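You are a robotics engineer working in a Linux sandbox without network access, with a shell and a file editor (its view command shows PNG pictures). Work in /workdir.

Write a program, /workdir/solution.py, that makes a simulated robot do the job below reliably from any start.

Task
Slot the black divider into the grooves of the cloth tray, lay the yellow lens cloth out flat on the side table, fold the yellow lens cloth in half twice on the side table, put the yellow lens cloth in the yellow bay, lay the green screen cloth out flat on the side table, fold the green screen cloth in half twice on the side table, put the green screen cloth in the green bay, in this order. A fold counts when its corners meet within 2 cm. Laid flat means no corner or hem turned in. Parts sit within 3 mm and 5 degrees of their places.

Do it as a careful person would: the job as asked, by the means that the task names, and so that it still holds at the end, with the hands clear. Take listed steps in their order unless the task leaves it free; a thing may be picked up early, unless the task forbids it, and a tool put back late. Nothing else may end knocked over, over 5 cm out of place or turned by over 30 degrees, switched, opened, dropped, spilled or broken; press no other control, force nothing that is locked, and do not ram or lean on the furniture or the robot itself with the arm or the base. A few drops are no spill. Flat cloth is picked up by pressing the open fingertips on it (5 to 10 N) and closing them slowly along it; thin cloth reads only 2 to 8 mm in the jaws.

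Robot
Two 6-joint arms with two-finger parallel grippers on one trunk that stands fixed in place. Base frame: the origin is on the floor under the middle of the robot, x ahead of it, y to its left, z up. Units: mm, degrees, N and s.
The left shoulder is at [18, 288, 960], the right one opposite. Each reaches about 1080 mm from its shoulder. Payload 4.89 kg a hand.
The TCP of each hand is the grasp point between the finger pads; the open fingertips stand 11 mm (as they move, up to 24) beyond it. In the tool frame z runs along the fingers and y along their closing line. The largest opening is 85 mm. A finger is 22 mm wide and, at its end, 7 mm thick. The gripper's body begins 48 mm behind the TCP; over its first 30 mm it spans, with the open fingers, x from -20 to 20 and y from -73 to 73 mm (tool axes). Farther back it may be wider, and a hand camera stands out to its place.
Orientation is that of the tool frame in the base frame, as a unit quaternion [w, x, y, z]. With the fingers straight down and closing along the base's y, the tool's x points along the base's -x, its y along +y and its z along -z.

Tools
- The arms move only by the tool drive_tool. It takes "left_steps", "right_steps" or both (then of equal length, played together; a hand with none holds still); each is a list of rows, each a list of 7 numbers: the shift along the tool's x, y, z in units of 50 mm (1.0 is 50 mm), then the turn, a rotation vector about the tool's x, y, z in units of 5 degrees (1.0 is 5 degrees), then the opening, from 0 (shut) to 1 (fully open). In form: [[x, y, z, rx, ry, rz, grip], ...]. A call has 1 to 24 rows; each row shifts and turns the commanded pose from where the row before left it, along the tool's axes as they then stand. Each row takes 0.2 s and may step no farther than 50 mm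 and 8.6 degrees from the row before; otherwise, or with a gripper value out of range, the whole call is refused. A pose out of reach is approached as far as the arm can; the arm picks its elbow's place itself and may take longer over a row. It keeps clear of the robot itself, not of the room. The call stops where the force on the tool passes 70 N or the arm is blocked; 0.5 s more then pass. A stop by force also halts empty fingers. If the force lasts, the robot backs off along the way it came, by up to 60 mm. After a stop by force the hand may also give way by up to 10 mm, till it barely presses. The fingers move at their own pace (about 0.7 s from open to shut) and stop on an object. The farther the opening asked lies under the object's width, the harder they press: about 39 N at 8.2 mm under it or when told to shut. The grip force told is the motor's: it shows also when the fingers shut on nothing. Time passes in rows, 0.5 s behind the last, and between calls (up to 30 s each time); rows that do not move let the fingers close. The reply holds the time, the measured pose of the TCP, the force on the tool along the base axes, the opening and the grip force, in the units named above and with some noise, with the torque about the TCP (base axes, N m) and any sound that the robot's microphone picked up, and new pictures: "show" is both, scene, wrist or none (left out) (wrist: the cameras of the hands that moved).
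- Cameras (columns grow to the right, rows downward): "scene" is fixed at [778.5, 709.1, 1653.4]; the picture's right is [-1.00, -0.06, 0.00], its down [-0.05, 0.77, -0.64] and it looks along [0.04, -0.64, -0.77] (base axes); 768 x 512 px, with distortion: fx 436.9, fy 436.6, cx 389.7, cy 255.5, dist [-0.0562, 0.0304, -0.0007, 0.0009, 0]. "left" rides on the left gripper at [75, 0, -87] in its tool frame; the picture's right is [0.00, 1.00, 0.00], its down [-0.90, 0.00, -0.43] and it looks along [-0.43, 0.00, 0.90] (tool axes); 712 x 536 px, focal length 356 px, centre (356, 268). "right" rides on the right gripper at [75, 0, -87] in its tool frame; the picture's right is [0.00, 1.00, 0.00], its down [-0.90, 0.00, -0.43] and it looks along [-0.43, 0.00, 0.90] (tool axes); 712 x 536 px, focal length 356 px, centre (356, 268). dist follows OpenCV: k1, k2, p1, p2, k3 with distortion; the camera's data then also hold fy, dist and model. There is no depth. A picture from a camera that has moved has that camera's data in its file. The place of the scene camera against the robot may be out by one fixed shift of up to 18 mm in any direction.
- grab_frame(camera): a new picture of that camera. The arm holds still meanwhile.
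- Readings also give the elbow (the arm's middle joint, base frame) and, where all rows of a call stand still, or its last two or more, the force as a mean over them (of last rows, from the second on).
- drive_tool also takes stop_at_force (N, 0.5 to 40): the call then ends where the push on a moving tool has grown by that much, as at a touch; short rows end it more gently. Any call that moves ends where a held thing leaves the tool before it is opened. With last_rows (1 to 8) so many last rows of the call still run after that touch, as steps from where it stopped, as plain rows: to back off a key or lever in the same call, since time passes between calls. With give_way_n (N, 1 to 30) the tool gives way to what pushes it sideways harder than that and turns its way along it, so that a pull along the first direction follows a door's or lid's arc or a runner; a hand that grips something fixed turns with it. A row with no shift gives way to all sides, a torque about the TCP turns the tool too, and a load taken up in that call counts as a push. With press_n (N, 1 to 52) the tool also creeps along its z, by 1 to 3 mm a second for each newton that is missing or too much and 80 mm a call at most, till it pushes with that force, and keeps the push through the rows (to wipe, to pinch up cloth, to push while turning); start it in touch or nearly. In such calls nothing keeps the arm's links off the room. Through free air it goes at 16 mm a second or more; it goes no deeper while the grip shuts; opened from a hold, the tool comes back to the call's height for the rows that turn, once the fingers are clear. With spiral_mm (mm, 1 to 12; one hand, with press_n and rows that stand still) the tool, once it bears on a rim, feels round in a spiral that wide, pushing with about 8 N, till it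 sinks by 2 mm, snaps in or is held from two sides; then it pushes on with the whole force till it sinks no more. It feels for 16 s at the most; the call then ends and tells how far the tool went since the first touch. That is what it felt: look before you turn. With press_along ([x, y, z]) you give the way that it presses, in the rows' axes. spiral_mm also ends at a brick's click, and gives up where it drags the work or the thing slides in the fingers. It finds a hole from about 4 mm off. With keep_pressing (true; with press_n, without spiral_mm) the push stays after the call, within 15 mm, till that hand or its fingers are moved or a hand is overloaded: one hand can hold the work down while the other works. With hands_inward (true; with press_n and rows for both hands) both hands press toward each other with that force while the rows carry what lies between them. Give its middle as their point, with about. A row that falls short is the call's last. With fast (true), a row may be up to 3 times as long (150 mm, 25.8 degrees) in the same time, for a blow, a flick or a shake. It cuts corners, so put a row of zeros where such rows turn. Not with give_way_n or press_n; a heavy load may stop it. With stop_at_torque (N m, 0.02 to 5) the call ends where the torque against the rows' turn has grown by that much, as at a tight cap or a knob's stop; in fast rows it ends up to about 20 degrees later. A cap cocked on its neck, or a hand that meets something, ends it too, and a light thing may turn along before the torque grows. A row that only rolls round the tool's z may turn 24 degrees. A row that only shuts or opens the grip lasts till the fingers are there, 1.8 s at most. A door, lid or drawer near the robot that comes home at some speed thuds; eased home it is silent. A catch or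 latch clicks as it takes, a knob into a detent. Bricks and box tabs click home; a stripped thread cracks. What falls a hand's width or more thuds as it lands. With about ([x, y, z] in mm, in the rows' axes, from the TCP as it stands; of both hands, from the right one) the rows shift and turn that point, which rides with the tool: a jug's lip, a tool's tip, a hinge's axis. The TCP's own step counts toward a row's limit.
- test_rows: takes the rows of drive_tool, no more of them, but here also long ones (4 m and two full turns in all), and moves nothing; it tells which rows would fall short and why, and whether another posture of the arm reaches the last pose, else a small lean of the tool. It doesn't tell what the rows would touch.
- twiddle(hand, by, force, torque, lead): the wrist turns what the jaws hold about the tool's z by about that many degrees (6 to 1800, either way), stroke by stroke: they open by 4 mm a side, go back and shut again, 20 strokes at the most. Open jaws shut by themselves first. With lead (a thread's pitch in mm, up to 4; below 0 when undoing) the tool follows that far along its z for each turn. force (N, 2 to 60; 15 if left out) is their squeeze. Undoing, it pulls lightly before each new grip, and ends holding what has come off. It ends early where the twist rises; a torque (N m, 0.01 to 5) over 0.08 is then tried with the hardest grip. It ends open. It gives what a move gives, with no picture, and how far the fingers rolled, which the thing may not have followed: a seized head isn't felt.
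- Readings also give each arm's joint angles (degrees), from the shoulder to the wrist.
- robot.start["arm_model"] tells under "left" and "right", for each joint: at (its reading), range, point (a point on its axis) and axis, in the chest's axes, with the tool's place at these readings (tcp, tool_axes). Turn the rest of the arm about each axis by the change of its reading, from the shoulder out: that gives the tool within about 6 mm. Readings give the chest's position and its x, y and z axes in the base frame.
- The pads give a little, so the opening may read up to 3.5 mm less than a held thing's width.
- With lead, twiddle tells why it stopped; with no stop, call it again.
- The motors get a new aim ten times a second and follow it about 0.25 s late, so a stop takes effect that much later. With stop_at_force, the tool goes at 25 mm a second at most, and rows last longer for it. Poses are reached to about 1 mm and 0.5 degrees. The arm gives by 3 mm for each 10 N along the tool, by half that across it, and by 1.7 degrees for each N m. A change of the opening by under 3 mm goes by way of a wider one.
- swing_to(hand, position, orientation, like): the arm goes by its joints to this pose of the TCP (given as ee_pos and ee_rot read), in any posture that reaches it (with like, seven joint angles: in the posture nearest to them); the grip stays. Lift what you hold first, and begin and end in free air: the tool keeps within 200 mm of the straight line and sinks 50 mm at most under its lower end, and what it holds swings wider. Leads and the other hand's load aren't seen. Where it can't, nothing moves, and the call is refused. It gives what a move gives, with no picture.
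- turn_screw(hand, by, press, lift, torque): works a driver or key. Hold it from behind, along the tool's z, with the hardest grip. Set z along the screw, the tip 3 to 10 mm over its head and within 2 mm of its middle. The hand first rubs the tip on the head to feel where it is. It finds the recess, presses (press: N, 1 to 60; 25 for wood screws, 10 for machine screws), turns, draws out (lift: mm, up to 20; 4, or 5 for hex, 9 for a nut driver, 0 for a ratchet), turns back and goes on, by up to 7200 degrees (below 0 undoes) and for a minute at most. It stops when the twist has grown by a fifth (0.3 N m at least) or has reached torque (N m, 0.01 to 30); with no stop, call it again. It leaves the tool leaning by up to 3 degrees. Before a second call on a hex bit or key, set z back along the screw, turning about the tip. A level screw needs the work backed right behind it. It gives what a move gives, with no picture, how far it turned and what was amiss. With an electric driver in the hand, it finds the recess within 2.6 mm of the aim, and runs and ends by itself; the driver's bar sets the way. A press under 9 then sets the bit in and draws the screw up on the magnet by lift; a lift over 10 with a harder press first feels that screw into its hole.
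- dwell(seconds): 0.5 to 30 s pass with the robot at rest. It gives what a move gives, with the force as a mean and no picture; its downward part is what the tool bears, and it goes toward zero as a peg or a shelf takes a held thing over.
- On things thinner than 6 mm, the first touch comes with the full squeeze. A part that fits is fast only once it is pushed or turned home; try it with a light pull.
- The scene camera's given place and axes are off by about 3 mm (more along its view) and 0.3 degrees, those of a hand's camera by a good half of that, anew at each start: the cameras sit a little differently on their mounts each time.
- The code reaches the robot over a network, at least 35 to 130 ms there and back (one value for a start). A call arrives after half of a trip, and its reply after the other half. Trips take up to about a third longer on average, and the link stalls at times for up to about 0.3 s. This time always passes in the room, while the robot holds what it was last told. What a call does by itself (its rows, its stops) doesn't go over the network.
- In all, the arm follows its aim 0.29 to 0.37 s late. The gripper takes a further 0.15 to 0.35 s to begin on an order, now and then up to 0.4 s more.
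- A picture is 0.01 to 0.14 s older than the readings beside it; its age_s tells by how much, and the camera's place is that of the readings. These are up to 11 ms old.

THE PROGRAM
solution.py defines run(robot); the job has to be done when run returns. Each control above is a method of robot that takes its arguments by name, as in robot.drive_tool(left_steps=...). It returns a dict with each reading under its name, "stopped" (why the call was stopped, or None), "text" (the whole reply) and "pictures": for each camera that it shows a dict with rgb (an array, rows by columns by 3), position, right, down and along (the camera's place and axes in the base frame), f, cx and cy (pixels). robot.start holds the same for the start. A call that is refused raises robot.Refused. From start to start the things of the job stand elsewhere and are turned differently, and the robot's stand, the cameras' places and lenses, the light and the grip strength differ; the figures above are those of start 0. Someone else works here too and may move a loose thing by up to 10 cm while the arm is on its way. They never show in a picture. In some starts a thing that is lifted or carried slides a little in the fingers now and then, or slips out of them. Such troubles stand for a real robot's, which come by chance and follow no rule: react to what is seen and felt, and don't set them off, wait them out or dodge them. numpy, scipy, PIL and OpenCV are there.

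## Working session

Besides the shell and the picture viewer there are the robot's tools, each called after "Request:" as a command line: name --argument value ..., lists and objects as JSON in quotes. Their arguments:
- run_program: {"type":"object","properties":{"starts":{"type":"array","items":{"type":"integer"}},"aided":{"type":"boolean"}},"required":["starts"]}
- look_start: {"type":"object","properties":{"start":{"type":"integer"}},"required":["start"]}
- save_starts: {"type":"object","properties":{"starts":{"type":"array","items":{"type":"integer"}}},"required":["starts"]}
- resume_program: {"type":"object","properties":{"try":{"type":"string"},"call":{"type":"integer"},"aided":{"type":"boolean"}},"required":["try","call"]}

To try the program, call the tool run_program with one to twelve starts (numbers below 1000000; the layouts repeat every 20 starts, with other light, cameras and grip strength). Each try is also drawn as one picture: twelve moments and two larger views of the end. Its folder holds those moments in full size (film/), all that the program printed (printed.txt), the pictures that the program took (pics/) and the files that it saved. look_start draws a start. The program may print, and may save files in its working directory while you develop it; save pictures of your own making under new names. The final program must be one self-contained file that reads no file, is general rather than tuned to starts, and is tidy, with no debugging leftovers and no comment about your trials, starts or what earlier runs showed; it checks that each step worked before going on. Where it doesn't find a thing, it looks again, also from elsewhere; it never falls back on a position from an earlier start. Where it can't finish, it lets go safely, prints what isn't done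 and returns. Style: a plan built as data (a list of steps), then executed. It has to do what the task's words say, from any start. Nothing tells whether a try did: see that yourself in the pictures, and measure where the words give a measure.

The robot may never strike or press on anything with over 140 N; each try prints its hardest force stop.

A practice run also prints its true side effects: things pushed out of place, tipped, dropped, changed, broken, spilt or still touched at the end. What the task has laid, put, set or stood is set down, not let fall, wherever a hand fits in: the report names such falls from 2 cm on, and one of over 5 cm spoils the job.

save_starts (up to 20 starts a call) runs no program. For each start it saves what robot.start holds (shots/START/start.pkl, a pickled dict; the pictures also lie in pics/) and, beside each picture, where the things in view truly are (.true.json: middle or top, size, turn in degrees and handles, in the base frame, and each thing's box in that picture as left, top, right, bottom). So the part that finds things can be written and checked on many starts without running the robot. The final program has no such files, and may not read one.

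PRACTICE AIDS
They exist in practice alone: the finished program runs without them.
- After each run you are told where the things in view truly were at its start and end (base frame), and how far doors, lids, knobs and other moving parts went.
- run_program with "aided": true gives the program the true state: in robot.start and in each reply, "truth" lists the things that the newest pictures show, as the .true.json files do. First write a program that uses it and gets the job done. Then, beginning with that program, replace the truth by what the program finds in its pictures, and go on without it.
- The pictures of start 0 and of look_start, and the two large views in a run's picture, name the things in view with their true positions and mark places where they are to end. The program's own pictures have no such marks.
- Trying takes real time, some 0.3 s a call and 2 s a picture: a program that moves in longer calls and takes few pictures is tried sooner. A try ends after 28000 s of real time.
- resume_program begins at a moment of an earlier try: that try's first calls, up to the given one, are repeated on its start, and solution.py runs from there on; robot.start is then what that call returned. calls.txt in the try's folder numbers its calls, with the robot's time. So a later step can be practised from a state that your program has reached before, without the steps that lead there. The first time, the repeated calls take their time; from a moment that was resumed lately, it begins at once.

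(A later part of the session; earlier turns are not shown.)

```bash
cd /workdir && cat dev/cloth.py
```

```text
# ---------------------------------------------------------------- seeing cloth

CLOTH = 243.0


class Corner:
    """A point of a cloth's outline, with how little it looks like one of the four sewn corners."""

    def __init__(self, view, index):
        border = view.border
        self.sides = [np.roll(border, -index, 0), np.roll(border[::-1], index + 1, 0)]
        lines = [fit_line(side[6:32]) for side in self.sides]
        self.hems = [way for _, way in lines]
        self.out = -unit(self.hems[0] + self.hems[1])
        near = np.vstack([side[:12] for side in self.sides])
        self.at = near[np.argmax(near @ self.out)]
        apex = crossing(*lines)
        blunt = min(norm(near - apex).min(), 30.0)
        if blunt < 5:
            self.at = (apex + self.at) / 2
        angle = np.degrees(np.arccos(np.clip(self.hems[0] @ self.hems[1], -1, 1)))
        straight = min(map(self.straight_run, self.sides))
        self.flaw = (max(abs(angle - 90) - 6, 0) / 8 + max(blunt - 3, 0) / 2 + max(50 - straight, 0) / 20
                     + max(view.creased(patch(self.at - 26 * self.out, self.out, 40, 60), 95) - 1.2, 0))

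    @staticmethod
    def straight_run(side):
        for length in range(20, 60, 5):
            run = side[4:length]
            if np.abs((run - run[0]) @ across(unit(run[-1] - run[0]))).max() > 1.5 + 0.018 * length:
                break
        return length - 5


class ClothView:
    """One cloth as it lies on the table, seen from above."""

    def __init__(self, views, region):
        self.region, self.border = region, outline(region)
        self.side = np.sqrt(cv2.contourArea(self.border.astype(np.float32)))
        self.middle = self.border.mean(0)
        self.core = grown(region, -4)
        shades = [np.log(cv2.GaussianBlur(v.rgb.astype(np.float32).sum(2), (0, 0), 1.3) + 20) for v in views]
        seen = [grown(v.seen, -4) for v in views]
        self.creases = 100 * sum(np.hypot(*np.gradient(s)) * ok for s, ok in zip(shades, seen)) / np.maximum(sum(seen), 1)
        self.corners = [Corner(self, index) for index in self.sharp_points()]
        self.quad = quad = fit_quad(self.border)
        self.lengths = norm(np.roll(quad, -1, 0) - quad)
        self.tips = np.array([self.border[np.argmin(norm(self.border - corner))] for corner in quad])
        self.missing = norm(self.tips - quad)
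        self.outs = [unit(unit(quad[k] - quad[k - 1]) + unit(quad[k] - quad[k - 3])) for k in range(4)]
        self.stray = max(abs(cv2.pointPolygonTest(quad.astype(np.float32), tuple(p), True)) for p in self.border[::3])
        self.views = views  #D

    def creased(self, points, percentile):
        creases = self.creases[cell(points)][self.core[cell(points)]]
        return float(np.percentile(creases, percentile)) if len(creases) > 20 else 10.0

    def sharp_points(self):
        a, b = np.roll(self.border, 18, 0) - self.border, np.roll(self.border, -18, 0) - self.border
        angles = np.degrees(np.arctan2(b[:, 0] * a[:, 1] - b[:, 1] * a[:, 0], (a * b).sum(1))) % 360
        found = []
        for index in np.argsort(angles):
            if angles[index] < 145 and all(abs(wrap(index - other, len(angles))) > 22 for other in found):
                found.append(index)
        return found

    def is_sheet(self):
        """Spread out, though perhaps not to its very corners."""
        return self.side > CLOTH - 16 and self.lengths.min() > CLOTH - 32 and self.missing.max() < 45

    def is_flat(self):
        return self.side > CLOTH - 6.5 and self.lengths.min() > CLOTH - 12 and self.missing.max() < 7.5 and self.stray < 7.5

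    def is_folded(self, times):
        """Layers that do not meet make the outline wider than half the cloth."""
        wanted = np.array([CLOTH / 2, CLOTH / times] * 2)
        return bool(np.all((self.lengths < wanted + 7) & (self.lengths > wanted - 15))) and self.stray < 14


# ---------------------------------------------------------------- handling cloth

OPENING, BITE, TILT = 46.0, 9.0, 3.0  # a pinch: the jaws' opening, how far one finger starts off the hem, and their tilt
DEPTH = OPENING - BITE
OVERHANG, SCOOP = 28.0, 52.0  # a packet is clamped where it juts over the table's edge, with the tool leaning so far
Grip = namedtuple("Grip", "edge out yaw")


class Cloth:
    """The work on one cloth. Each check leaves the view that the next piece of work starts from."""

    def __init__(self, table, colour):
        self.table, self.arms, self.colour = table, table.arms, colour
        self.at = table.at
        self.dice = np.random.default_rng(0)
        self.dice = np.random.default_rng(abs(START))  #D
        self.view = self.empty_bay = None
        self.best, self.mends = 0.0, 0

    def see(self, pictures, height=1.0, colour=None):
        table = self.table
        views = [TopView(picture, table.z + height) for picture in pictures]
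        mask = agreed(views, [v.colour(colour or self.colour) for v in views])
        found = regions(mask & ~table.tray.holds(GRID, 3), 2500)
        return ClothView(views, found[0]) if found else None

    def look_at(self, place):
        table = self.table
        poses = {h: self.at(h, (min(place[0], table.edge + 142), place[1] + SIDE[h] * 110), 310, 0) for h in HANDS}
        pictures = self.arms.pictures(poses, gaps=dict.fromkeys(HANDS, FULL_GAP))
        table.note([TopView(picture, table.z) for picture in pictures])
        return self.see(pictures)

    def look(self):
        """The cloth in both hands' cameras; it is searched for if it is not at the work spot."""
        table = self.table
        self.view = self.look_at((table.edge + 142, table.spot))
        if self.view is None:
            self.view = next(filter(None, map(self.see, table.overviews())), None)
        if self.view and abs(self.view.middle[1] - table.spot) > 150:
            self.view = self.look_at((self.view.middle[0], np.clip(self.view.middle[1], table.spot - 150, table.spot + 150)))
        dview(self, self.view, "look")  #D
        return self.view

    def peek(self, hand, place):
        view = self.see(self.arms.pictures({hand: self.at(hand, place, 230, 0)}, gaps={hand: FULL_GAP}))
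        if view is None:
            raise Setback(f"the {self.colour} cloth is not in view")
        dview(self, view, "peek")  #D
        return view

    def is_free(self, edge, out):
        """Whether a finger can come down on the bare table just off this point of the outline."""
        finger = patch(edge + 15 * out, out, 16, 26)
        return finger[:, 0].max() > self.table.edge + 8 and not (
            self.table.taken[cell(finger)].any() or self.table.tray.holds(finger, 14).any())

    # -- single moves

    def pinch_poses(self, hand, grip):
        middle = grip.edge + grip.out * (BITE - OPENING / 2)
        return [self.at(hand, middle, height, grip.yaw, level_jaws=True, lean=-TILT * grip.out) for height in (70, 4)]

    def can_pinch(self, grips):
        return all(self.is_free(grip.edge, grip.out) and None not in self.pinch_poses(h, grip) for h, grip in grips.items())

    def work_jaws(self, outs, first, last, press):
        """Change the opening while pressing on the table, so that the inner finger stays where it is."""
        rows, count = {}, 11
        for hand, out in outs.items():
            shift = self.arms.measured(hand)[1].T @ np.append(out, 0) * (last - first) / 2 / count / 50
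            gaps = np.linspace(first, last, count + 1)[1:] / FULL_GAP
            rows[hand] = [[*map(float, shift), 0, 0, 0, float(gap)] for gap in gaps] + [[0.0] * 6 + [last / FULL_GAP]]
        self.arms.fingers(dict.fromkeys(outs, [first] * 3), press_n=press)
        self.arms.drive(rows, press_n=press)

    def pinch(self, grips):
        """One finger pins the cloth; the other starts just off its edge and slides up to the first."""
        arms, self.view = self.arms, None
        poses = {h: self.pinch_poses(h, grip) for h, grip in grips.items()}
        idle = {h: self.table.aside(h) for h in HANDS if h not in grips and not arms.holds(h)}
        arms.move({**{h: poses[h][0] for h in grips}, **idle}, {h: poses[h][1] for h in grips}, gaps=dict.fromkeys(grips, OPENING))
        self.work_jaws({h: grip.out for h, grip in grips.items()}, OPENING, 0.0, 7)
        g0 = {h: arms.gap(h) for h in grips}  #D
        try:  #D
            arms.move({h: arms.shifted(h, 20 * UP) for h in grips}, step=8, holding=grips)
        finally:  #D
            say("PINCH", caller(), [(h[0], g0[h], arms.gap(h)) for h in grips])  #D

    def iron(self, grips):
        """A pinch played backward: one finger pins the cloth, the other strokes it out to the hem."""
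        arms, self.view, stroke = self.arms, None, 66.0
        poses = {h: [self.at(h, grip.edge, height, grip.yaw, level_jaws=True, lean=IRON_TILT * grip.out) for height in (45, 5)]
                 for h, grip in grips.items()}
        arms.move(*({h: poses[h][k] for h in grips} for k in (0, 1)), gaps=dict.fromkeys(grips, 0.0))
        self.work_jaws({h: grip.out for h, grip in grips.items()}, 0.0, stroke, 6)
        arms.move({h: arms.shifted(h, 60 * UP) for h in grips}, step=25)

    def carry_heap(self, middle, goal):
        """Take a cloth by its middle and let it down at another place."""
        arms, table, self.view = self.arms, self.table, None
        hand = "left" if middle[1] > table.spot + 50 else "right"
        yaw = table.tray_yaw() if table.tray.holds(middle, 10) else 0.0
        arms.move({hand: self.at(hand, middle, 150, yaw), OTHER[hand]: table.aside(OTHER[hand])},
                  {hand: self.at(hand, middle, 62, yaw)}, gaps={hand: 60.0})
        arms.touch(hand, self.at(hand, middle, -10, yaw), force=5)
        arms.fingers({hand: np.linspace(60, 0, 12)}, press_n=7)
        arms.move({hand: self.at(hand, middle, 290, yaw)}, {hand: self.at(hand, goal, 290, 0)}, step=30, holding=[hand], rest=2)
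        arms.move({hand: self.at(hand, goal, 60, 0)}, step=25, holding=[hand])
        arms.touch(hand, self.at(hand, goal, 15, 0))
        table.let_go({hand: np.zeros(2)})

    # -- from a heap to a sheet

    def pick_up(self, view):
        """Take the heap by the point that looks most like a free corner."""
        for corner in sorted(view.corners, key=lambda c: min(c.flaw, 9) + self.dice.uniform(0, 2)):
            for hand in HANDS if corner.at[1] > self.table.spot else HANDS[::-1]:
                grips = {hand: Grip(corner.at, corner.out, jaw_yaw(corner.out, 0))}
                if self.can_pinch(grips):
                    self.pinch(grips)
                    return hand
        self.carry_heap(GRID[view.core].mean(0), (self.table.edge + 130, self.table.spot))
        raise Setback("no edge of the cloth was free")

    def trail(self, hand):
        """Hang the cloth from one hand, then draw it out along the table."""
        arms, table, side = self.arms, self.table, SIDE[hand]
        x, start, tip = table.edge + 140, table.spot - side * 150, arms.tip(hand)
        arms.move({hand: self.at(hand, (min(tip[0], x + 50), tip[1]), 220, arms.yaw(hand))},
                  {hand: self.at(hand, (x, start), 335, 0)}, step=38, holding=[hand], rest=2)
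        arms.move({hand: self.at(hand, (x, start + side * 290), 60, 0)},
                  {hand: self.at(hand, (x, start + side * 345), 35, 0, lean=(0, -side * 15))}, step=28, holding=[hand])
        return self.peek(OTHER[hand], (x, start + side * 50))

    def spread(self, by_hem, width=None):
        """Hang the cloth between both hands and draw it over the table's front edge onto the table."""
        arms, edge, middle = self.arms, self.table.edge, self.table.spot
        line = arms.tip("left") - arms.tip("right")
        yaws = {h: arms.yaw(h) + wrap(90 - heading(line)) for h in HANDS}
        if by_hem:
            yaws = {h: 90 * np.sign(wrap(yaw)) for h, yaw in yaws.items()}

        def stage(x, height, apart, turn=0):
            return {h: self.at(h, (x, middle + SIDE[h] * apart / 2), height, yaws[h] + SIDE[h] * turn * by_hem) for h in HANDS}

        high = CLOTH + 4
        arms.move(stage(edge + 80, high, width or np.clip(norm(line) - 20, 160, 250)), step=35, holding=HANDS)
        if width is None:
            arms.move(stage(edge + 80, high, 1.35 * CLOTH), step=2.5, stop_at_force=1.5, holding=HANDS)
            width = norm(arms.tip("left") - arms.tip("right")) - 10
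            say("  taut at %.0f" % (width + 10))  #D
            middle -= self.table.away * max(width / 2 - 120, 0)
        end = edge + 26 + CLOTH - 0.7 * DEPTH if by_hem else edge + 220
        arms.move(stage(edge - 18, high, width), stage(edge - 18, 120, width), stage(end - 70, 35, width, 20),
                  stage(end, 1 if by_hem else 4, width, 45), step=26, holding=HANDS)

    @staticmethod
    def hem_yaws(places):
        """The yaws at which the jaws close across the line between two places, cameras outward."""
        turn = wrap(heading(places["left"] - places["right"]) - 90)
        return {h: turn - SIDE[h] * 90 for h in HANDS}

    def neighbour(self, view, holder, worst):
        """The cleanest corner that lies one hem's length from the holding hand."""
        held = self.arms.tip(holder)[:2]
        found = [c for c in view.corners if self.is_free(c.at, c.out) and c.flaw < worst
                 and 0.72 < norm(c.at - held) / CLOTH < 1.02 and SIDE[holder] * (held[1] - c.at[1]) > 70]
        return min(found, key=lambda c: c.flaw + c.at[0] / 150, default=None)

    def lay_down(self, width=None):
        self.spread(True, width)
        self.table.let_go({h: 50 * toward(SIDE[h] * 45) for h in HANDS})

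    def open_up(self, view):
        """Get two neighbouring corners into the hands, and lay the cloth down from them."""
        arms, table = self.arms, self.table
        holder = self.pick_up(view)
        hand, view = OTHER[holder], self.trail(holder)
        held = arms.tip(holder)[:2]
        tip = max(view.corners, key=lambda c: SIDE[holder] * (held[1] - c.at[1]), default=None)
        if tip is None or norm(tip.at - held) < 0.75 * CLOTH:
            raise Setback("the cloth hangs bunched")
        say("  trail length %.0f flaw %.1f" % (norm(tip.at - held), tip.flaw))  #D
        by_corner = norm(tip.at - held) > 1.1 * CLOTH
        corner = self.neighbour(view, holder, 2.5) if by_corner else None
        if corner is None:
            edge, out = tip.at, tip.out
            if by_corner and tip.flaw < 3:
                k = int(np.argmax([hem[0] for hem in tip.hems]))
                edge, out = tip.sides[k][45], across(tip.hems[k]) * np.sign(across(tip.hems[k]) @ tip.out)
            if not self.is_free(edge, out):
                raise Setback("the cloth's far end is not free")
            self.pinch({hand: Grip(edge, out, jaw_yaw(out, 0))})
            self.spread(by_hem=False)
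            if not by_corner:
                holder, hand = hand, holder
            table.let_go({hand: np.zeros(2)})
            corner = self.neighbour(self.peek(hand, (table.edge + 120, table.spot + SIDE[hand] * 70)), holder, 4.0)
        if corner is None:
            raise Setback("no corner hangs out")
        wanted = self.hem_yaws({hand: corner.at, holder: arms.tip(holder)[:2]})[hand]
        self.pinch({hand: Grip(corner.at, corner.out, jaw_yaw(corner.out, np.clip(wanted, -90, 90)))})
        self.lay_down()

    def hem_ends(self, view):
        """Grips on two corners with one straight hem between them, if the view shows any; the near hem is best."""
        pairs, shortest = [], 160 if view.side > 180 else CLOTH - 20
        if view.is_sheet() and view.missing[[0, 3]].max() < 22:
            pairs.append((-1.0, [(view.tips[k], view.outs[k]) for k in (0, 3)]))
        for a, b in itertools.combinations(view.corners, 2):
            length, way = norm(b.at - a.at), unit(b.at - a.at)
            aligned = min(max(hem @ way for hem in a.hems), max(-hem @ way for hem in b.hems))
            if shortest < length < CLOTH + 14 and aligned > 0.9 and max(a.flaw, b.flaw) < (4 if view.side < 222 else 9):
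                cost = a.flaw + b.flaw + abs(length - CLOTH) / 8 + 3 * abs(way[0]) + (a.at[0] + b.at[0]) / 70
                pairs.append((cost, [(c.at, c.out) for c in (a, b)]))
        for _, ends in sorted(pairs, key=lambda pair: pair[0]):
            ends = dict(zip(HANDS, sorted(ends, key=lambda end: -end[0][1])))
            yaws = self.hem_yaws({h: edge for h, (edge, _) in ends.items()})
            grips = {h: Grip(edge, out, jaw_yaw(out, yaws[h])) for h, (edge, out) in ends.items()}
            if abs(yaws["left"] + 90) < 65 and self.can_pinch(grips):
                return grips
        return None

    def corner_grips(self, view, corners, inside=(0, 0, 0, 0)):
        """Grips at corners of a sheet: the left hand for the left ones, the camera outward."""
        hands, yaws = ("right", "right", "left", "left"), (135, 45, -45, -135)
        return {hands[k]: Grip(view.quad[k] - inside[k] * view.outs[k], view.outs[k], jaw_yaw(view.outs[k], yaws[k])) for k in corners}

    def make_room(self):
        """Move the other cloth back toward the tray if it reaches into the work spot."""
        table = self.table
        other = next(colour for colour in COLOURS if colour != self.colour)
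        for pictures in itertools.islice(table.overviews(), 1):
            view = self.see(pictures, colour=other)
            if view and (table.away * (view.border[:, 1] - table.spot)).max() > -150:
                say("NOTE room")  #D
                self.carry_heap(GRID[view.core].mean(0), table.tray.middle + (-30, table.away * 165))

    def lay_out(self):
        """One round toward a flat cloth: fetch it, open it up, lay it anew by a hem, or stroke out its corners."""
        table, view = self.table, self.view or self.look()
        best, mends, self.best, self.mends = self.best, self.mends, 0.0, 0
        if view is None:
            self.carry_heap(self.find_in_tray(), (table.edge + 130, table.spot))
            return
        curled = [k for k in range(4) if view.missing[k] > 6]
        if view.is_sheet() and view.side > CLOTH - 11 and curled and mends % 3 < IRONS:
            say("NOTE iron", curled)  #D
            self.best, self.mends = best, mends + 1
            self.iron(self.corner_grips(view, curled, np.minimum(2 * view.missing + 24, 60)))
            return
        hopeful = view.side > best + 5 or view.is_sheet() and mends < 15
        grips = self.hem_ends(view) if hopeful else None
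        if grips:
            say("NOTE relay")  #D
            self.best, self.mends = max(best, view.side), mends + 3 - mends % 3
            self.pinch(grips)
            self.lay_down(norm(self.arms.tip("left") - self.arms.tip("right")) + 2)
        else:
            if table.cloths[~grown(view.region, 10) & ~table.tray.holds(GRID, 10) & (abs(GRID[..., 1] - table.spot) < 150)].sum() > 600:
                self.make_room()
                view = self.look() or view
            self.open_up(view)

    def lies_flat(self):
        """Flat, clear of other things and square enough to the table to be folded there."""
        view = self.look()
        return bool(view and view.is_flat() and view.quad[:, 0].min() > self.table.edge + 3
                    and abs(unit(view.quad[1] - view.quad[0])[1]) < 0.26 and self.can_pinch(self.corner_grips(view, (1, 2)))
                    and self.is_free(view.quad[[2, 3]].mean(0), np.array([0.0, 1.0])))

    # -- folding

    def arch(self, starts, ends, peak, last, angles):
        """Carry the held edge along part of a half ellipse; starts and ends give each hand's place and yaw."""
        stages = []
        for angle in np.radians(angles):
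            share, height = (1 - np.cos(angle)) / 2, last + (peak - last) * np.sin(angle)
            stages.append({h: self.at(h, p + share * (ends[h][0] - p), height, yaw + share * wrap(ends[h][1] - yaw))
                           for h, (p, yaw) in starts.items()})
        return stages

    def slid(self, picture, tip, out):
        """How far a corner of the lower layer has moved from where its tip was."""
        points = GRID[grown(TopView(picture, self.table.z + 1).colour(self.colour), -1) & (norm(GRID - tip) < 50)]
        if len(points) < 200:
            return np.zeros(2)
        shift = points[points @ out > (points @ out).max() - 2].mean(0) + 2.5 * out - tip
        say("  slid", np.round(shift, 1))  #D
        return shift if 4 < norm(shift) < 45 else np.zeros(2)

    def fold_toward(self):
        """Both hands bring the far corners onto the near ones."""
        arms, view = self.arms, self.view
        near = self.corner_grips(view, (3, 0), [DEPTH] * 4)
        self.pinch(self.corner_grips(view, (2, 1)))
        starts = {h: (arms.tip(h)[:2], arms.yaw(h)) for h in HANDS}
        ends = {h: (grip.edge, grip.yaw) for h, grip in near.items()}
        *stages, last = self.arch(starts, ends, 80, 7, np.arange(24, 145, 20))
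        pictures = arms.pictures(last, *stages, step=18, holding=HANDS)
        shifts = [self.slid(picture, view.tips[k], view.outs[k]) for picture, k in zip(pictures, (3, 0))]
        ends = {h: (ends[h][0] + (shift[0], np.mean(shifts, 0)[1]), ends[h][1]) for h, shift in zip(HANDS, shifts)}
        arms.move(*self.arch(starts, ends, 80, 7, (162, 180)), step=12, holding=HANDS)
        dshots(arms, "f1", HANDS)  #D
        self.table.let_go({h: 50 * grip.out for h, grip in near.items()})

    def fold_across(self):
        """One hand takes both layers at the middle of the left end and lays them on the right end."""
        arms, quad, hand = self.arms, self.view.quad, "left"
        edge, goal = quad[[2, 3]].mean(0), quad[[0, 1]].mean(0)
        out = unit(edge - goal)
        yaw = jaw_yaw(out, 0)
        self.pinch({hand: Grip(edge, out, yaw)})
        if arms.gap(hand) < 4.0:
            raise Setback("only one layer is in the jaws")
        arms.move(*self.arch({hand: (arms.tip(hand)[:2], yaw)}, {hand: (goal + DEPTH * out, yaw)}, 72, 10, np.arange(20, 181, 20)),
                  step=18, holding=[hand])
        dshots(arms, "f2", [hand])  #D
        self.table.let_go({hand: -50 * out})

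    def inspect(self, times):
        """A close look at the folded cloth."""
        table = self.table
        place = np.array([table.edge + 100, table.spot - 60 * (times - 1)])
        for higher in (0, 60):
            self.view = self.see([table.close_look("right" if times == 2 else "left", place, 160 + higher, 0)], 3.5 * times)
            if self.view is None or norm(self.view.middle + (15, 0) - place) < 45:
                break
            place = self.view.middle + (15, 0)
        dview(self, self.view, "half" if times == 1 else "quarter")  #D
        return self.view

    def is_folded(self, times):
        return bool(self.inspect(times)) and self.view.is_folded(times)

    # -- stowing

    def push_to_edge(self, view):
        """Slide the packet a little over the table's front edge; gives the y of its middle there."""
        arms, table, hand = self.arms, self.table, self.table.tray_hand
        near, far = view.quad[[0, 3]].mean(0), view.quad[[1, 2]].mean(0)
        goal = table.edge - OVERHANG + CLOTH / 2 - 2
        if far[0] > goal + 4:
            arms.move(*({hand: self.at(hand, far + (24, 0), height, 0)} for height in (60, 2)), gaps={hand: 56.0})
            arms.fingers({hand: [56.0] * 2}, press_n=3)
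            arms.move({hand: arms.shifted(hand, (goal + 11 - arms.tip(hand)[0], 0, 0))}, step=8, press_n=3)
            arms.move({hand: arms.shifted(hand, (6, 0, 40))}, step=20)
        return self.peek(hand, (table.edge + 45, near[1])).quad[[0, 3], 1].mean()

    def stow(self):
        """Clamp all the packet's layers at the table's edge and lay it in its bay, lower edge first."""
        arms, table, hand, view, self.view = self.arms, self.table, self.table.tray_hand, self.view, None
        picture = table.sight_tray()
        self.empty_bay = self.empty_bay or picture
        place, yaw, lean = np.array([table.edge + 2, self.push_to_edge(view)]), table.away * 90, (SCOOP, 0)
        back = toward(90 + SCOOP)
        arms.move(*({hand: self.at(hand, place + (d * back[0], 0), 5 + d * back[1], yaw, lean=lean)} for d in (110, 50, 0)),
                  gaps={hand: 72.0})
        arms.fingers({hand: [50.0, 30.0, 12.0, 0.0]})
        say("PINCH stow", [("r", 0, arms.gap(hand))])  #D
        if arms.gap(hand) < 2.8:
            arms.move({hand: arms.shifted(hand, (60 * back[0], 0, 60 * back[1]))}, gaps={hand: 72.0}, step=15)
            raise Setback("the packet is not in the jaws with all its layers")
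        arms.move({hand: self.at(hand, place + (10, 0), 50, yaw, lean=lean)},
                  {hand: self.at(hand, place + (40, 0), 165, yaw, lean=(30, 0))}, step=20, holding=[hand])
        bay = table.bay(self.colour)
        way = across(bay.way) * np.sign(across(bay.way)[1]) * table.away
        end = bay.middle + way * (CLOTH / 4 - OVERHANG - 9)

        def over(short, height):
            return {hand: self.at(hand, end - short * way, height, jaw_yaw(way, 0), lean=-15 * way)}
        arms.move(over(-130, 175), over(20, 175), step=35, holding=[hand], rest=2)
        dshots(arms, "hang", [hand])  #D
        reply = arms.move(over(52, 112), over(34, 70), over(13, 36), over(0, FLOOR + 9), step=12, holding=[hand], stop_at_force=5)
        if reply["stopped"] and table.height(hand) > FLOOR + 20:
            arms.move({hand: arms.shifted(hand, 100 * UP)}, step=25)
            raise Setback("the hand met the tray")
        dshots(arms, "down", [hand])  #D
        arms.fingers({hand: 20.0})
        arms.move(over(-12, 24), over(-24, 60), over(-30, 110), step=12)

    def in_tray(self):
        """Where the cloth shows in or on the tray: it is of another shade than the floor of its own bay."""
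        table = self.table
        picture = table.sight_tray()
        dbay(self, picture)  #D
        return True

    def find_in_tray(self):
        return self.table.bay(self.colour).middle

    def is_stowed(self):
        return self.in_tray() and self.look_at((self.table.edge + 142, self.table.spot)) is None
```

```bash
cd /workdir && cat dev/table.py
```

```text
# ---------------------------------------------------------------- table and tray

TRAY = (340.0, 168.0)
BAY = 162.0
FLOOR, RIM = 4.0, 40.0
VANTAGES = ((690, 190, 0), (760, 320, 20), (640, 120, -20), (720, 250, 60))  # ahead, aside and higher


class Table:
    """The side table: its height, its front edge, the tray on it and what else takes up room there."""

    def __init__(self, arms):
        self.arms = arms
        self.felt = False
        self.camera_error = None

    def at(self, hand, place, height, yaw, **options):
        return self.arms.pose(hand, [*place, self.z + height], yaw, **options)

    def aside(self, hand):
        return self.at(hand, (self.edge + 10, self.spot + SIDE[hand] * 340), 260, 0)

    def height(self, hand):
        return self.arms.tip(hand)[2] - self.z

    def overviews(self):
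        """Pairs of pictures of the whole table, each from another place."""
        for ahead, aside, higher in VANTAGES:
            poses = {h: self.arms.pose(h, [ahead, SIDE[h] * aside, self.arms.base[h][2] + 170 + higher], 0) for h in HANDS}
            yield self.arms.pictures(poses, gaps=dict.fromkeys(HANDS, FULL_GAP))

    def survey(self):
        for pictures in self.overviews():
            self.z = self.level_of(pictures)
            if self.chart(pictures):
                self.feel_height()
                self.felt = self.chart(pictures)
                return
        raise Setback("the table with the tray is not in view")

    @staticmethod
    def level_of(pictures):
        """The height at which two pictures match best."""
        def match(z):
            grid = GRID[::4, ::4]
            (a, seen), (b, also) = (sample(picture, np.dstack([grid, np.full(grid.shape[:2], z)])) for picture in pictures)
            a, b = (cv2.Laplacian(cv2.GaussianBlur(np.log(rgb + 10.0), (0, 0), 1.5), -1)[grown(seen & also, -5)] for rgb in (a, b))
            return (a * b).sum() / np.sqrt((a * a).sum() * (b * b).sum() + 1e-9)
        rough = max(np.arange(600.0, 950.0, 8.0), key=match)
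        return max(rough + np.arange(-7.0, 8.0), key=match)

    def chart(self, pictures):
        views = [TopView(picture, self.z) for picture in pictures]
        top = regions(grown(np.any([v.wood & (v.value > 0.8 * v.light) for v in views], 0), -3), 40000)
        self.tray = self.find_tray(views)
        if not (top and self.tray):
            return False
        top = grown(top[0], 3)
        self.edge = float(np.median(GRID[top.argmax(0), 0, 0][top.any(0)])) - 0.5
        self.top = (GRID[..., 0] > self.edge) & Box.around(GRID[top]).holds(GRID)
        self.tray_hand = "right" if self.tray.middle[1] < 0 else "left"
        self.away = -SIDE[self.tray_hand]
        self.taken = np.zeros(SHAPE, bool)
        self.note(views)
        self.spot = self.find_spot()
        say("TABLE z %.1f edge %.1f spot %.0f" % (self.z, self.edge, self.spot), self.tray)  #D
        return True

    def feel_height(self):
        hand, place = OTHER[self.tray_hand], (self.edge + 30, self.clear_place(50, 50, self.spot))
        self.arms.move({hand: self.at(hand, place, 35, 0)}, gaps={hand: 0.0})
        if not self.arms.touch(hand, self.at(hand, place, -25, 0), press=3):
            raise Setback("the table was not felt where it was seen")
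        self.z = self.arms.tip(hand)[2]
        self.arms.move({hand: self.at(hand, place, 120, 0)}, {hand: self.aside(hand)})

    def note(self, views):
        """Keep track of where the two cloths lie, and where other things do."""
        things = agreed(views, [~v.wood & ~grown(v.colour("yellow") | v.colour("green"), 8) for v in views])
        self.taken &= ~np.any([v.wood for v in views], 0)
        self.taken |= grown(grown(things & self.top & ~self.tray.holds(GRID, 10), -3), 3)
        self.cloths = agreed(views, [v.colour("yellow") | v.colour("green") for v in views])

    def in_the_way(self):
        return self.taken | self.tray.holds(GRID)

    def clear_place(self, depth, length, near):
        """The nearest y at which a stretch along the front edge is free."""
        strip = (GRID[:, 0, 0] > self.edge + 6) & (GRID[:, 0, 0] < self.edge + depth)
        busy = (self.in_the_way() | self.cloths | ~self.top)[strip].sum(0) > 3
        free = GRID[0, np.convolve(busy, np.ones(length), "same") == 0, 1]
        if not len(free):
            raise Setback("there is no room along the table's edge")
        return float(free[np.argmin(abs(free - near))])

    def find_spot(self):
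        """The y of the work spot: as far from the tray as the nearest wide thing beyond it allows."""
        strip = (GRID[:, 0, 0] > self.edge + 20) & (GRID[:, 0, 0] < self.edge + 250)
        wide = grown(grown(self.taken, -40), 40) | ~self.top
        beyond = self.away * (GRID[0, :, 1] - self.tray.middle[1])
        room = beyond[wide[strip].any(0) & (beyond > 450)].min(initial=700)
        return float(self.tray.middle[1] + self.away * (room - 165))

    @staticmethod
    def find_tray(views):
        """The pair of a yellow and a green square that lie side by side; way points to the green one."""
        found = []
        for view in views:
            squares = [[(Box.around(GRID[r]), r.sum()) for r in regions(view.colour(colour), 9000)] for colour in COLOURS]
            for (yellow, filled), (green, also) in itertools.product(*squares):
                line = green.middle - yellow.middle
                ragged = 2 - filled / (yellow.length * yellow.width) - also / (green.length * green.width)
                found.append((abs(norm(line) - TRAY[0] / 2) / 50 + 3 * ragged, (yellow.middle + green.middle) / 2, unit(line)))
        cost, middle, way = min(found, key=lambda pair: pair[0], default=(9, None, None))
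        return Box(middle, way, *TRAY) if cost < 1.2 else None

    def tray_yaw(self):
        """The yaw at which the jaws close along the tray, with the camera on the side away from the work spot."""
        return jaw_yaw(self.tray.way, self.away * 90)

    def close_look(self, hand, place, height, yaw, **options):
        """One hand's picture from above a place, the other hand out of the way."""
        poses = {hand: self.at(hand, place, height, yaw), OTHER[hand]: self.aside(OTHER[hand])}
        if norm(poses[OTHER[hand]][0] - self.arms.measured(OTHER[hand])[0]) < 20:
            del poses[OTHER[hand]]
        picture = self.arms.pictures(poses, gaps={} if options.get("holding") else {hand: FULL_GAP}, **options)[0]
        if hand == self.tray_hand and self.camera_error is not None:
            picture = dict(picture, position=picture["position"] - self.arms.measured(hand)[1] @ self.camera_error)
        return picture

    def sight_tray(self, yaw=None, **options):
        """Find the tray anew from above, by the rectangle of its two bay floors; gives the picture."""
        for higher in (0, 0, 120, 0):
            turn = self.tray_yaw() if yaw is None else yaw
            picture = self.close_look(self.tray_hand, self.tray.middle + 25 * toward(turn), 165 + higher, turn, **options)
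            view = TopView(picture, self.z + FLOOR)
            tray = self.find_tray([view])
            if tray is None:
                continue
            floors = [r for colour in COLOURS for r in regions(view.colour(colour), 9000) if tray.holds(GRID[r].mean(0))]
            quad = fit_quad(np.vstack([outline(floor) for floor in floors]))
            sides = np.roll(quad, -1, 0) - quad
            way = unit(sum(side * np.sign(side @ tray.way) for side in sides if abs(unit(side) @ tray.way) > 0.7))
            moved, self.tray = norm(quad.mean(0) - self.tray.middle), Box(quad.mean(0), way, *TRAY)
            say("  tray", np.round(self.tray.middle, 1), "%.2f" % heading(way), np.round(norm(sides), 1))  #D
            if moved < 15 and not higher:
                return picture
        raise Setback("the tray is not where it was")

    def measure_tray(self):
        """Two looks from opposite ways give the tray's true place and the camera's own error."""
        hand, yaw, seen = self.tray_hand, self.tray_yaw(), []
        for turn in (yaw - self.away * 180, yaw):
            self.arms.move({hand: self.at(hand, self.tray.middle, 165, yaw - self.away * 90)}, gaps={hand: FULL_GAP})
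            self.sight_tray(turn)
            seen.append(self.tray.middle)
        error = (seen[1] - seen[0]) / 2
        if norm(error) > 6:
            raise Setback("the tray moved while it was measured")
        self.camera_error = self.arms.measured(hand)[1].T @ np.append(error, 0)
        self.tray = self.tray._replace(middle=self.tray.middle - error)
        say("TRAY", self.tray, "error", self.camera_error)  #D

    def bay(self, colour):
        return Box(self.tray.middle + self.tray.way * TRAY[0] / 4 * (1 if colour == "green" else -1), self.tray.way, BAY, BAY)

    def let_go(self, sweeps):
        """Open a little, move level by the given shift, and rise."""
        arms = self.arms
        arms.fingers({h: min(arms.gap(h) + 20, FULL_GAP) for h in sweeps})
        arms.move(*({h: arms.shifted(h, [*sweep, rise]) for h, sweep in sweeps.items()} for rise in (0, 70)), step=18)

    def free_hands(self):
        """Set down whatever is still held, low over the work spot, and lift both hands off the table."""
        arms = self.arms
        if not self.felt:
            arms.move({h: arms.shifted(h, 100 * UP) for h in HANDS})
            return
        holders = sorted(filter(arms.holds, HANDS), key=self.height, reverse=True)
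        carrier = holders[0] if holders and self.height(holders[0]) > 50 else None
        for hand in HANDS:
            if hand != carrier and (hand in holders or self.height(hand) < 100):
                self.let_go({hand: np.zeros(2)})
        if carrier:
            yaw, x, side = arms.yaw(carrier), self.edge + 130, SIDE[carrier]
            arms.move({carrier: self.at(carrier, (max(arms.tip(carrier)[0], self.edge + 70), arms.tip(carrier)[1]), 320, yaw),
                       OTHER[carrier]: self.aside(OTHER[carrier])}, {carrier: self.at(carrier, (x, self.spot - side * 130), 320, yaw)},
                      {carrier: self.at(carrier, (x, self.spot + side * 70), 70, yaw)}, step=30)
            arms.touch(carrier, self.at(carrier, (x, self.spot + side * 90), 12, yaw))
            self.let_go({carrier: np.zeros(2)})

    def withdraw(self):
        self.arms.move({h: self.aside(h) for h in HANDS})

    def hands_clear(self):
        return all(self.height(h) > 200 and not self.arms.holds(h) for h in HANDS)


# ---------------------------------------------------------------- divider and its stand

PLATE = (160.0, 46.0)
PLATE_TOP = FLOOR + PLATE[1]
STAND_WIDTH, STAND_TOP = 40.0, 14.0


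def dark_lines(table, picture, height, width=LINE, shortest=0.8):
    """Lines over the table that are as long as the divider's edge, or as the slot in its stand; plainest first."""
    view = TopView(picture, table.z + height)
    dark = view.lines(width) * view.seen * grown(table.top, 25)
    boxes = [Box.around(GRID[r]) for r in sorted(regions(dark > 0, 250), key=lambda r: -dark[r].sum() * dark[r].mean())]
    return [box for box in boxes if shortest < box.length / PLATE[0] < 1.15 and box.width < width and table.top[cell(box.middle)]]


def home_in(table, hand, box, near, detect):
    """Look down along a line, from above its middle, till it stays put; gives its outline and the picture."""
    for _ in range(4):
        yaw = jaw_yaw(across(box.way), near)
        if table.at(hand, box.middle, 150, yaw) is None:
            break
        picture = table.close_look(hand, box.middle, 150, yaw)
        before, box = box, next((line for line in detect(picture) if norm(line.middle - box.middle) < 130), None)
        say("  line", box and (np.round(box.middle, 1).tolist(), round(box.length), round(box.width)))  #D
        if box is None:
            break
        if norm(box.middle - before.middle) < 6 and abs(box.way @ before.way) > 0.995:
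            return box, picture
    return None, None


def fit_plate(pictures, z, box):
    """The middle and the axes (length, width, thickness) of the plate that best covers what is black in the pictures."""
    views = [TopView(picture, z) for picture in pictures]
    blacks = [cv2.GaussianBlur(2.0 * view.black() - view.seen, (0, 0), 1.5) for view in views]
    spots = np.array(list(itertools.product(np.linspace(-0.48, 0.48, 25) * PLATE[0], np.linspace(-0.45, 0.45, 10) * PLATE[1], [0])))

    def misfit(poses):
        axes = Rotation.from_euler("ZYX", poses.T[:, 3:], degrees=True).as_matrix()
        points, cover = poses.T[:, None, :3] + spots @ axes.transpose(0, 2, 1), 0.0
        for picture, black in zip(pictures, blacks):
            rays = points - picture["position"]
            scale = (z - picture["position"][2]) / rays[..., 2]
            area = abs((rays * axes[:, None, :, 2]).sum(2) / rays[..., 2]) * scale ** 2
            cover = cover + (black[cell(picture["position"][:2] + rays[..., :2] * scale[..., None])] * area).mean(1)
        return np.maximum(z - 3 - points[..., 2].min(1), 0) / 20 - cover

    middle, reach = np.array([*box.middle, z + 36, heading(box.way), 0, 0]), np.array([50, 50, 36, 20, 40, 100])
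    best = differential_evolution(misfit, np.stack([middle - reach, middle + reach], 1), popsize=25, maxiter=150, tol=0.002,
                                  seed=0, polish=False, vectorized=True, updating="deferred")
    say("FIT %.2f" % -best.fun, np.round(best.x, 1).tolist())  #D
    return (best.x[:3], Rotation.from_euler("ZYX", best.x[3:], degrees=True).as_matrix()) if best.fun < -0.4 else None


class Divider:
    """The black plate. It is held at its top edge, with its lower edge at self.reach beyond the fingertips."""

    def __init__(self, table):
        self.table, self.arms = table, table.arms
        self.reach = 24.0
        self.home = None

    @property
    def hand(self):
        return self.table.tray_hand

    def at(self, place, height, yaw, **options):
        return self.table.at(self.hand, place, height, yaw, **options)

    def along(self, way):
        return jaw_yaw(across(way), self.table.away * 90)

    def slot(self):
        if self.table.camera_error is None:
            self.table.measure_tray()
        self.take()
        self.insert()

    def sightings(self):
        """Black things of about the divider's size, then dark lines, as seen from one place after another."""
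        table = self.table
        for pictures in table.overviews():
            table.note([TopView(picture, table.z) for picture in pictures])
            faces = [r for picture in pictures for r in regions(TopView(picture, table.z + 20).black() & grown(table.top, -5), 500)]
            boxes = [Box.around(GRID[face]) for face in sorted(faces, key=lambda face: -face.sum())]
            boxes = [box for box in boxes if 90 < box.length < 210 and box.width < 65]
            boxes += [line for picture in pictures for line in dark_lines(table, picture, 20, 2 * LINE)]
            yield from [box for k, box in enumerate(boxes) if all(norm(box.middle - other.middle) > 25 for other in boxes[:k])][:3]

    def take(self):
        table, hand = self.table, self.hand
        for rough in self.sightings():
            edge, _ = home_in(table, hand, rough, table.away * 90, lambda picture: dark_lines(table, picture, PLATE_TOP, shortest=0.92))
            if edge and rough.width < 35 and (self.home is None or norm(edge.middle - self.home.middle) < 10):
                self.take_by_edge(np.append(edge.middle, table.z + PLATE_TOP), np.append(edge.way, 0), -UP, 34.0)
                self.home = self.home or edge
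                return
            yaw = self.along(rough.way)
            places = [rough.middle + 30 * toward(yaw) + aside * across(rough.way) for aside in (110, 0, -110)]
            pictures = [table.close_look(hand, place, 170, yaw) for place in places if self.at(place, 170, yaw)]
            dfit(self.arms, pictures, rough)  #D
            found = fit_plate(pictures, table.z, rough) if len(pictures) > 1 else None
            if found:
                self.take_fallen(*found)
                return
        raise Setback("the divider is not in view")

    def grip_axes(self, length, down):
        x = length * -np.sign(length[:2] @ toward(self.along(length[:2])))
        return np.stack([x, np.cross(down, x), down], 1)

    def take_by_edge(self, top, length, down, opening):
        arms, hand, axes, depth = self.arms, self.hand, self.grip_axes(length, down), 22.0
        arms.move(*({hand: (top - (TIP + clear) * down, axes)} for clear in (55, 8)), gaps={hand: opening})
        arms.touch(hand, (top - (TIP - depth) * down, axes))
        if (arms.tip(hand) - top) @ down > 6:
            arms.fingers({hand: 0.0})
        if not 1.5 < arms.gap(hand) < 4.5:
            raise Setback("the divider is not in the jaws")
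        self.reach = PLATE[1] - depth
        arms.move({hand: arms.shifted(hand, 25 * UP)}, {hand: self.at(top[:2], top[2] - self.table.z + 45, arms.yaw(hand))},
                  step=20, holding=[hand])

    def take_fallen(self, middle, axes):
        """A divider on its edge is taken by the upper one, a lying one by way of the table's edge."""
        length, width, face = (axes * np.where(axes[2] > 0, -1, 1)).T
        if width[2] < face[2]:
            self.take_by_edge(middle - width * PLATE[1] / 2, length, width, 40.0)
        else:
            self.take_by_width(middle, length, face)
            self.turn_upright()
        self.level()

    def take_by_width(self, middle, length, down):
        arms, hand, axes = self.arms, self.hand, self.grip_axes(length, down)
        arms.move(*({hand: (middle - (TIP + clear) * down, axes)} for clear in (80, 12)), gaps={hand: PLATE[1] + 12})
        arms.touch(hand, (middle - (TIP - 12) * down, axes))
        if (arms.tip(hand) - middle) @ down > 0:
            arms.fingers({hand: [PLATE[1] + 4, PLATE[1] - 10, PLATE[1] - 10]})
        if abs(arms.gap(hand) - PLATE[1]) > 5 or not arms.holds(hand):
            self.drag_clear(middle)
            raise Setback("the divider could not be gripped where it lay")
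        arms.move({hand: self.at(middle[:2], 85, arms.yaw(hand))}, step=15, holding=[hand])

    def drag_clear(self, middle):
        arms, table, hand = self.arms, self.table, self.hand
        table.let_go({hand: np.zeros(2)})
        yaw, line = arms.yaw(hand), (table.tray.middle if table.tray.holds(middle[:2]) else (table.edge + 120, table.spot)) - middle[:2]
        arms.move({hand: self.at(middle[:2], middle[2] - table.z + 15, yaw)}, gaps={hand: 0.0})
        arms.touch(hand, self.at(middle[:2], 0, yaw))
        arms.move({hand: arms.shifted(hand, [*(unit(line) * min(norm(line) / 2, 100)), 0])}, step=8, press_n=4)

    def turn_upright(self):
        """Lay the divider down so that it juts out over the table's edge, and take it there by its thickness."""
        arms, table, hand, yaw = self.arms, self.table, self.hand, self.table.away * 90
        y, jut, lean = table.clear_place(50, 190, table.spot), 17.0, 75.0
        place = (table.edge - jut + PLATE[1] / 2, y)
        arms.move(*({hand: self.at(place, height, yaw)} for height in (75, 14)), step=25, holding=[hand])
        arms.touch(hand, self.at(place, -8, yaw))
        arms.fingers({hand: PLATE[1] + 14})
        arms.move({hand: self.at(place, 70, yaw)})
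        arms.move(*({hand: self.at((table.edge - back, y), height, yaw, lean=(lean, 0))}
                    for back, height in ((70, 70), (50, 22), (2.5, 10))), gaps={hand: 40.0}, step=25)
        arms.fingers({hand: [28.0, 16.0, 6.0, 0.0]})
        dshots(arms, "edge", [hand])  #D
        if not 1.5 < arms.gap(hand) < 4.5:
            arms.move({hand: arms.shifted(hand, (-50, 0, 10))}, {hand: self.at(place, 100, yaw)}, gaps={hand: 40.0})
            raise Setback("the divider is not in the jaws")
        arms.move({hand: self.at((table.edge + 20, y), 60, yaw, lean=(lean, 0))},
                  {hand: self.at((table.edge + 35, y), 75, yaw)}, step=20, holding=[hand])

    def level(self):
        """Stand the held divider on the table: that squares it in the jaws and tells how far it sticks out."""
        arms, table, hand, yaw = self.arms, self.table, self.hand, self.table.away * 90
        place = (table.edge + 35, table.clear_place(50, 190, table.spot))
        arms.move(*({hand: self.at(place, height, yaw)} for height in (95, 70)), step=30, holding=[hand])
        arms.touch(hand, self.at(place, 5, yaw), press=12)
        self.reach = table.height(hand)
        say("LEVEL reach %.1f" % self.reach)  #D
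        arms.move({hand: self.at(place, 70 + self.reach, yaw)}, step=25, holding=[hand])

    def offset(self, picture):
        """How far the held divider's middle lies from the fingers, toward the camera."""
        tip, axes = self.arms.tip(self.hand), self.arms.measured(self.hand)[1]
        top = tip - (PLATE[1] - self.reach) * axes[:, 2]
        lengths, widths = np.arange(40.0, 125.0, 0.25), np.arange(-9.0, 9.1, 0.5)
        value = sample(picture, top + lengths[:, None, None] * axes[:, 0] + widths[:, None] * axes[:, 1])[0].max(2).astype(float)
        middle = np.argmin(value[:60].mean(0))
        line = value[:, max(middle - 1, 0):middle + 2].mean(1)
        black, light = np.median(line[:60]), np.median(value[:, [0, -1]])
        end = lengths[np.argmax(line > black + 0.3 * (light - black))]
        camera = (picture["position"] - top) @ axes
        if end < camera[0]:
            end = camera[0] + (end - camera[0]) * (1 - PLATE[1] / camera[2])
        say("  plate end %.1f black %.0f light %.0f" % (end, black, light))  #D
        return end - PLATE[0] / 2 if abs(end - PLATE[0] / 2) < 35 else 0.0

    def insert(self):
        arms, table, hand = self.arms, self.table, self.hand
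        for count, nudge in enumerate([(0, 0), (1.5, 0), (-1.5, 0), (0, 0), (0, 2), (0, -2), (3, 0), (-3, 0)]):
            if count == 3:
                self.level()
            offset = self.offset(table.sight_tray(holding=[hand]))
            yaw = table.tray_yaw()
            place = table.tray.middle + (offset + nudge[0]) * toward(yaw) + nudge[1] * table.tray.way
            above = {hand: self.at(place, RIM + self.reach + 8, yaw)}
            arms.move({hand: self.at(place, RIM + self.reach + 35, yaw)}, above, step=30, holding=[hand])
            arms.move(above, holding=[hand])
            dtruth(arms, "divider", True)  #D
            arms.touch(hand, self.at(place, FLOOR + self.reach - 4, yaw), force=3)
            say("INSERT", count, "offset %.1f depth %.1f" % (offset, table.height(hand) - self.reach))  #D
            if table.height(hand) - self.reach < RIM - 10:
                arms.fingers({hand: [0.0] * 8}, press_n=9)
            if table.height(hand) - self.reach < FLOOR + 12:
                table.let_go({hand: np.zeros(2)})
                return
            arms.move({hand: arms.shifted(hand, 40 * UP)}, step=20, holding=[hand])
        raise Setback("the divider does not go into the grooves")

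    def seated(self):
        """Its top edge shows along the tray's middle, and both its ends are felt to be down."""
        arms, table, hand = self.arms, self.table, self.hand
        picture, tray, yaw = table.sight_tray(), table.tray, table.tray_yaw()
        widths = np.arange(-4.0, 4.1, 0.5)
        for end in (-1, 1):
            points = tray.middle + end * np.arange(15.0, 70.0)[:, None, None] * across(tray.way) + widths[:, None] * tray.way
            value = sample(picture, np.dstack([points, np.full(points.shape[:2], table.z + PLATE_TOP)]))[0].max(2).mean(0)
            say("  seated line at %.1f contrast %.2f" % (widths[np.argmin(value)], value.min() / value.max()))  #D
            if abs(widths[np.argmin(value)]) > 3 or value.min() > 0.7 * value.max():
                return False
        for end in (-1, 1):
            place = tray.middle + end * 45 * across(tray.way)
            arms.move(*({hand: self.at(place, PLATE_TOP + clear, yaw)} for clear in (50, 14)), gaps={hand: 0.0})
            arms.touch(hand, self.at(place, PLATE_TOP - 8, yaw), press=8)
            error = table.height(hand) - PLATE_TOP
            say("  seated top %.1f" % error)  #D
            arms.move({hand: arms.shifted(hand, 50 * UP)})
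            if abs(error) > 2.5:
                return False
        return True


class Stand:
    """The divider's empty stand. It is slid along the table's edge to make room, and slid back at the end."""

    def __init__(self, table, divider):
        self.table, self.arms, self.divider = table, table.arms, divider
        self.home = self.last = self.parking = None

    @property
    def hand(self):
        return OTHER[self.table.tray_hand]

    def find(self):
        """The stand, by its slot; gives the picture."""
        table = self.table

        def guesses():
            yield from filter(None, [self.last or self.divider.home])
            for pictures in table.overviews():
                table.note([TopView(picture, table.z) for picture in pictures])
                yield from [line for picture in pictures for line in slots(picture)[:2]]

        def slots(picture):
            return [line for line in dark_lines(table, picture, STAND_TOP) if not table.tray.holds(line.middle, 20)]
        for guess in guesses():
            bar, picture = home_in(table, self.hand, guess, -table.away * 90, slots)
            if bar:
                self.last = bar._replace(way=bar.way * np.sign(bar.way[1]) * table.away)
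                say("STAND", self.last)  #D
                return picture
        raise Setback("the divider's stand is not in view")

    def slide(self, picture, goal):
        arms, table, hand, stand = self.arms, self.table, self.hand, self.last
        view = TopView(picture, table.z)
        cloth = view.colour("yellow") | view.colour("green")
        grip = min((35, 60, 0, -35), key=lambda s: cloth[cell(patch(stand.middle + s * stand.way, stand.way, 34, 80))].sum() // 20)

        def pose(box, height):
            return table.at(hand, box.middle + grip * box.way, height, jaw_yaw(across(box.way), -table.away * 90), level_jaws=True)
        arms.move(*({hand: pose(stand, height)} for height in (70, STAND_TOP + 4)), gaps={hand: STAND_WIDTH + 15})
        if arms.touch(hand, pose(stand, 3)) and table.height(hand) > STAND_TOP - 8:
            raise Setback("the fingers did not get round the stand")
        arms.fingers({hand: [STAND_WIDTH + 4, STAND_WIDTH - 10]})
        if abs(arms.gap(hand) - STAND_WIDTH) > 6:
            raise Setback("the stand is not in the jaws")
        height = table.height(hand)
        lane = [self.parking._replace(middle=np.array([self.parking.middle[0], box.middle[1] + 25 * table.away * (box is not self.parking)]))
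                for box in (stand, goal)]
        arms.move(*({hand: pose(box, height)} for box in (*lane, goal)), step=24, holding=[hand])
        self.last = goal
        arms.fingers({hand: STAND_WIDTH + 15})
        arms.move({hand: arms.shifted(hand, 70 * UP)})

    def park(self):
        table, picture = self.table, self.find()
        self.home = self.home or self.last
        self.parking = self.parking or Box(np.array([table.edge + 38, table.clear_place(62, 200, table.spot + 385 * table.away)]),
                                           np.array([0.0, table.away]), *self.last[2:])
        self.slide(picture, self.parking)

    def put_back(self):
        if self.parking:
            self.slide(self.find(), self.home)

    def is_at(self, goal):
        self.find()
        return norm(self.last.middle - goal.middle) < 20 and self.last.way @ goal.way > 0.98

    def is_parked(self):
        return self.parking is not None and self.is_at(self.parking)

    def is_back(self):
        return self.parking is None or self.is_at(self.home)
```

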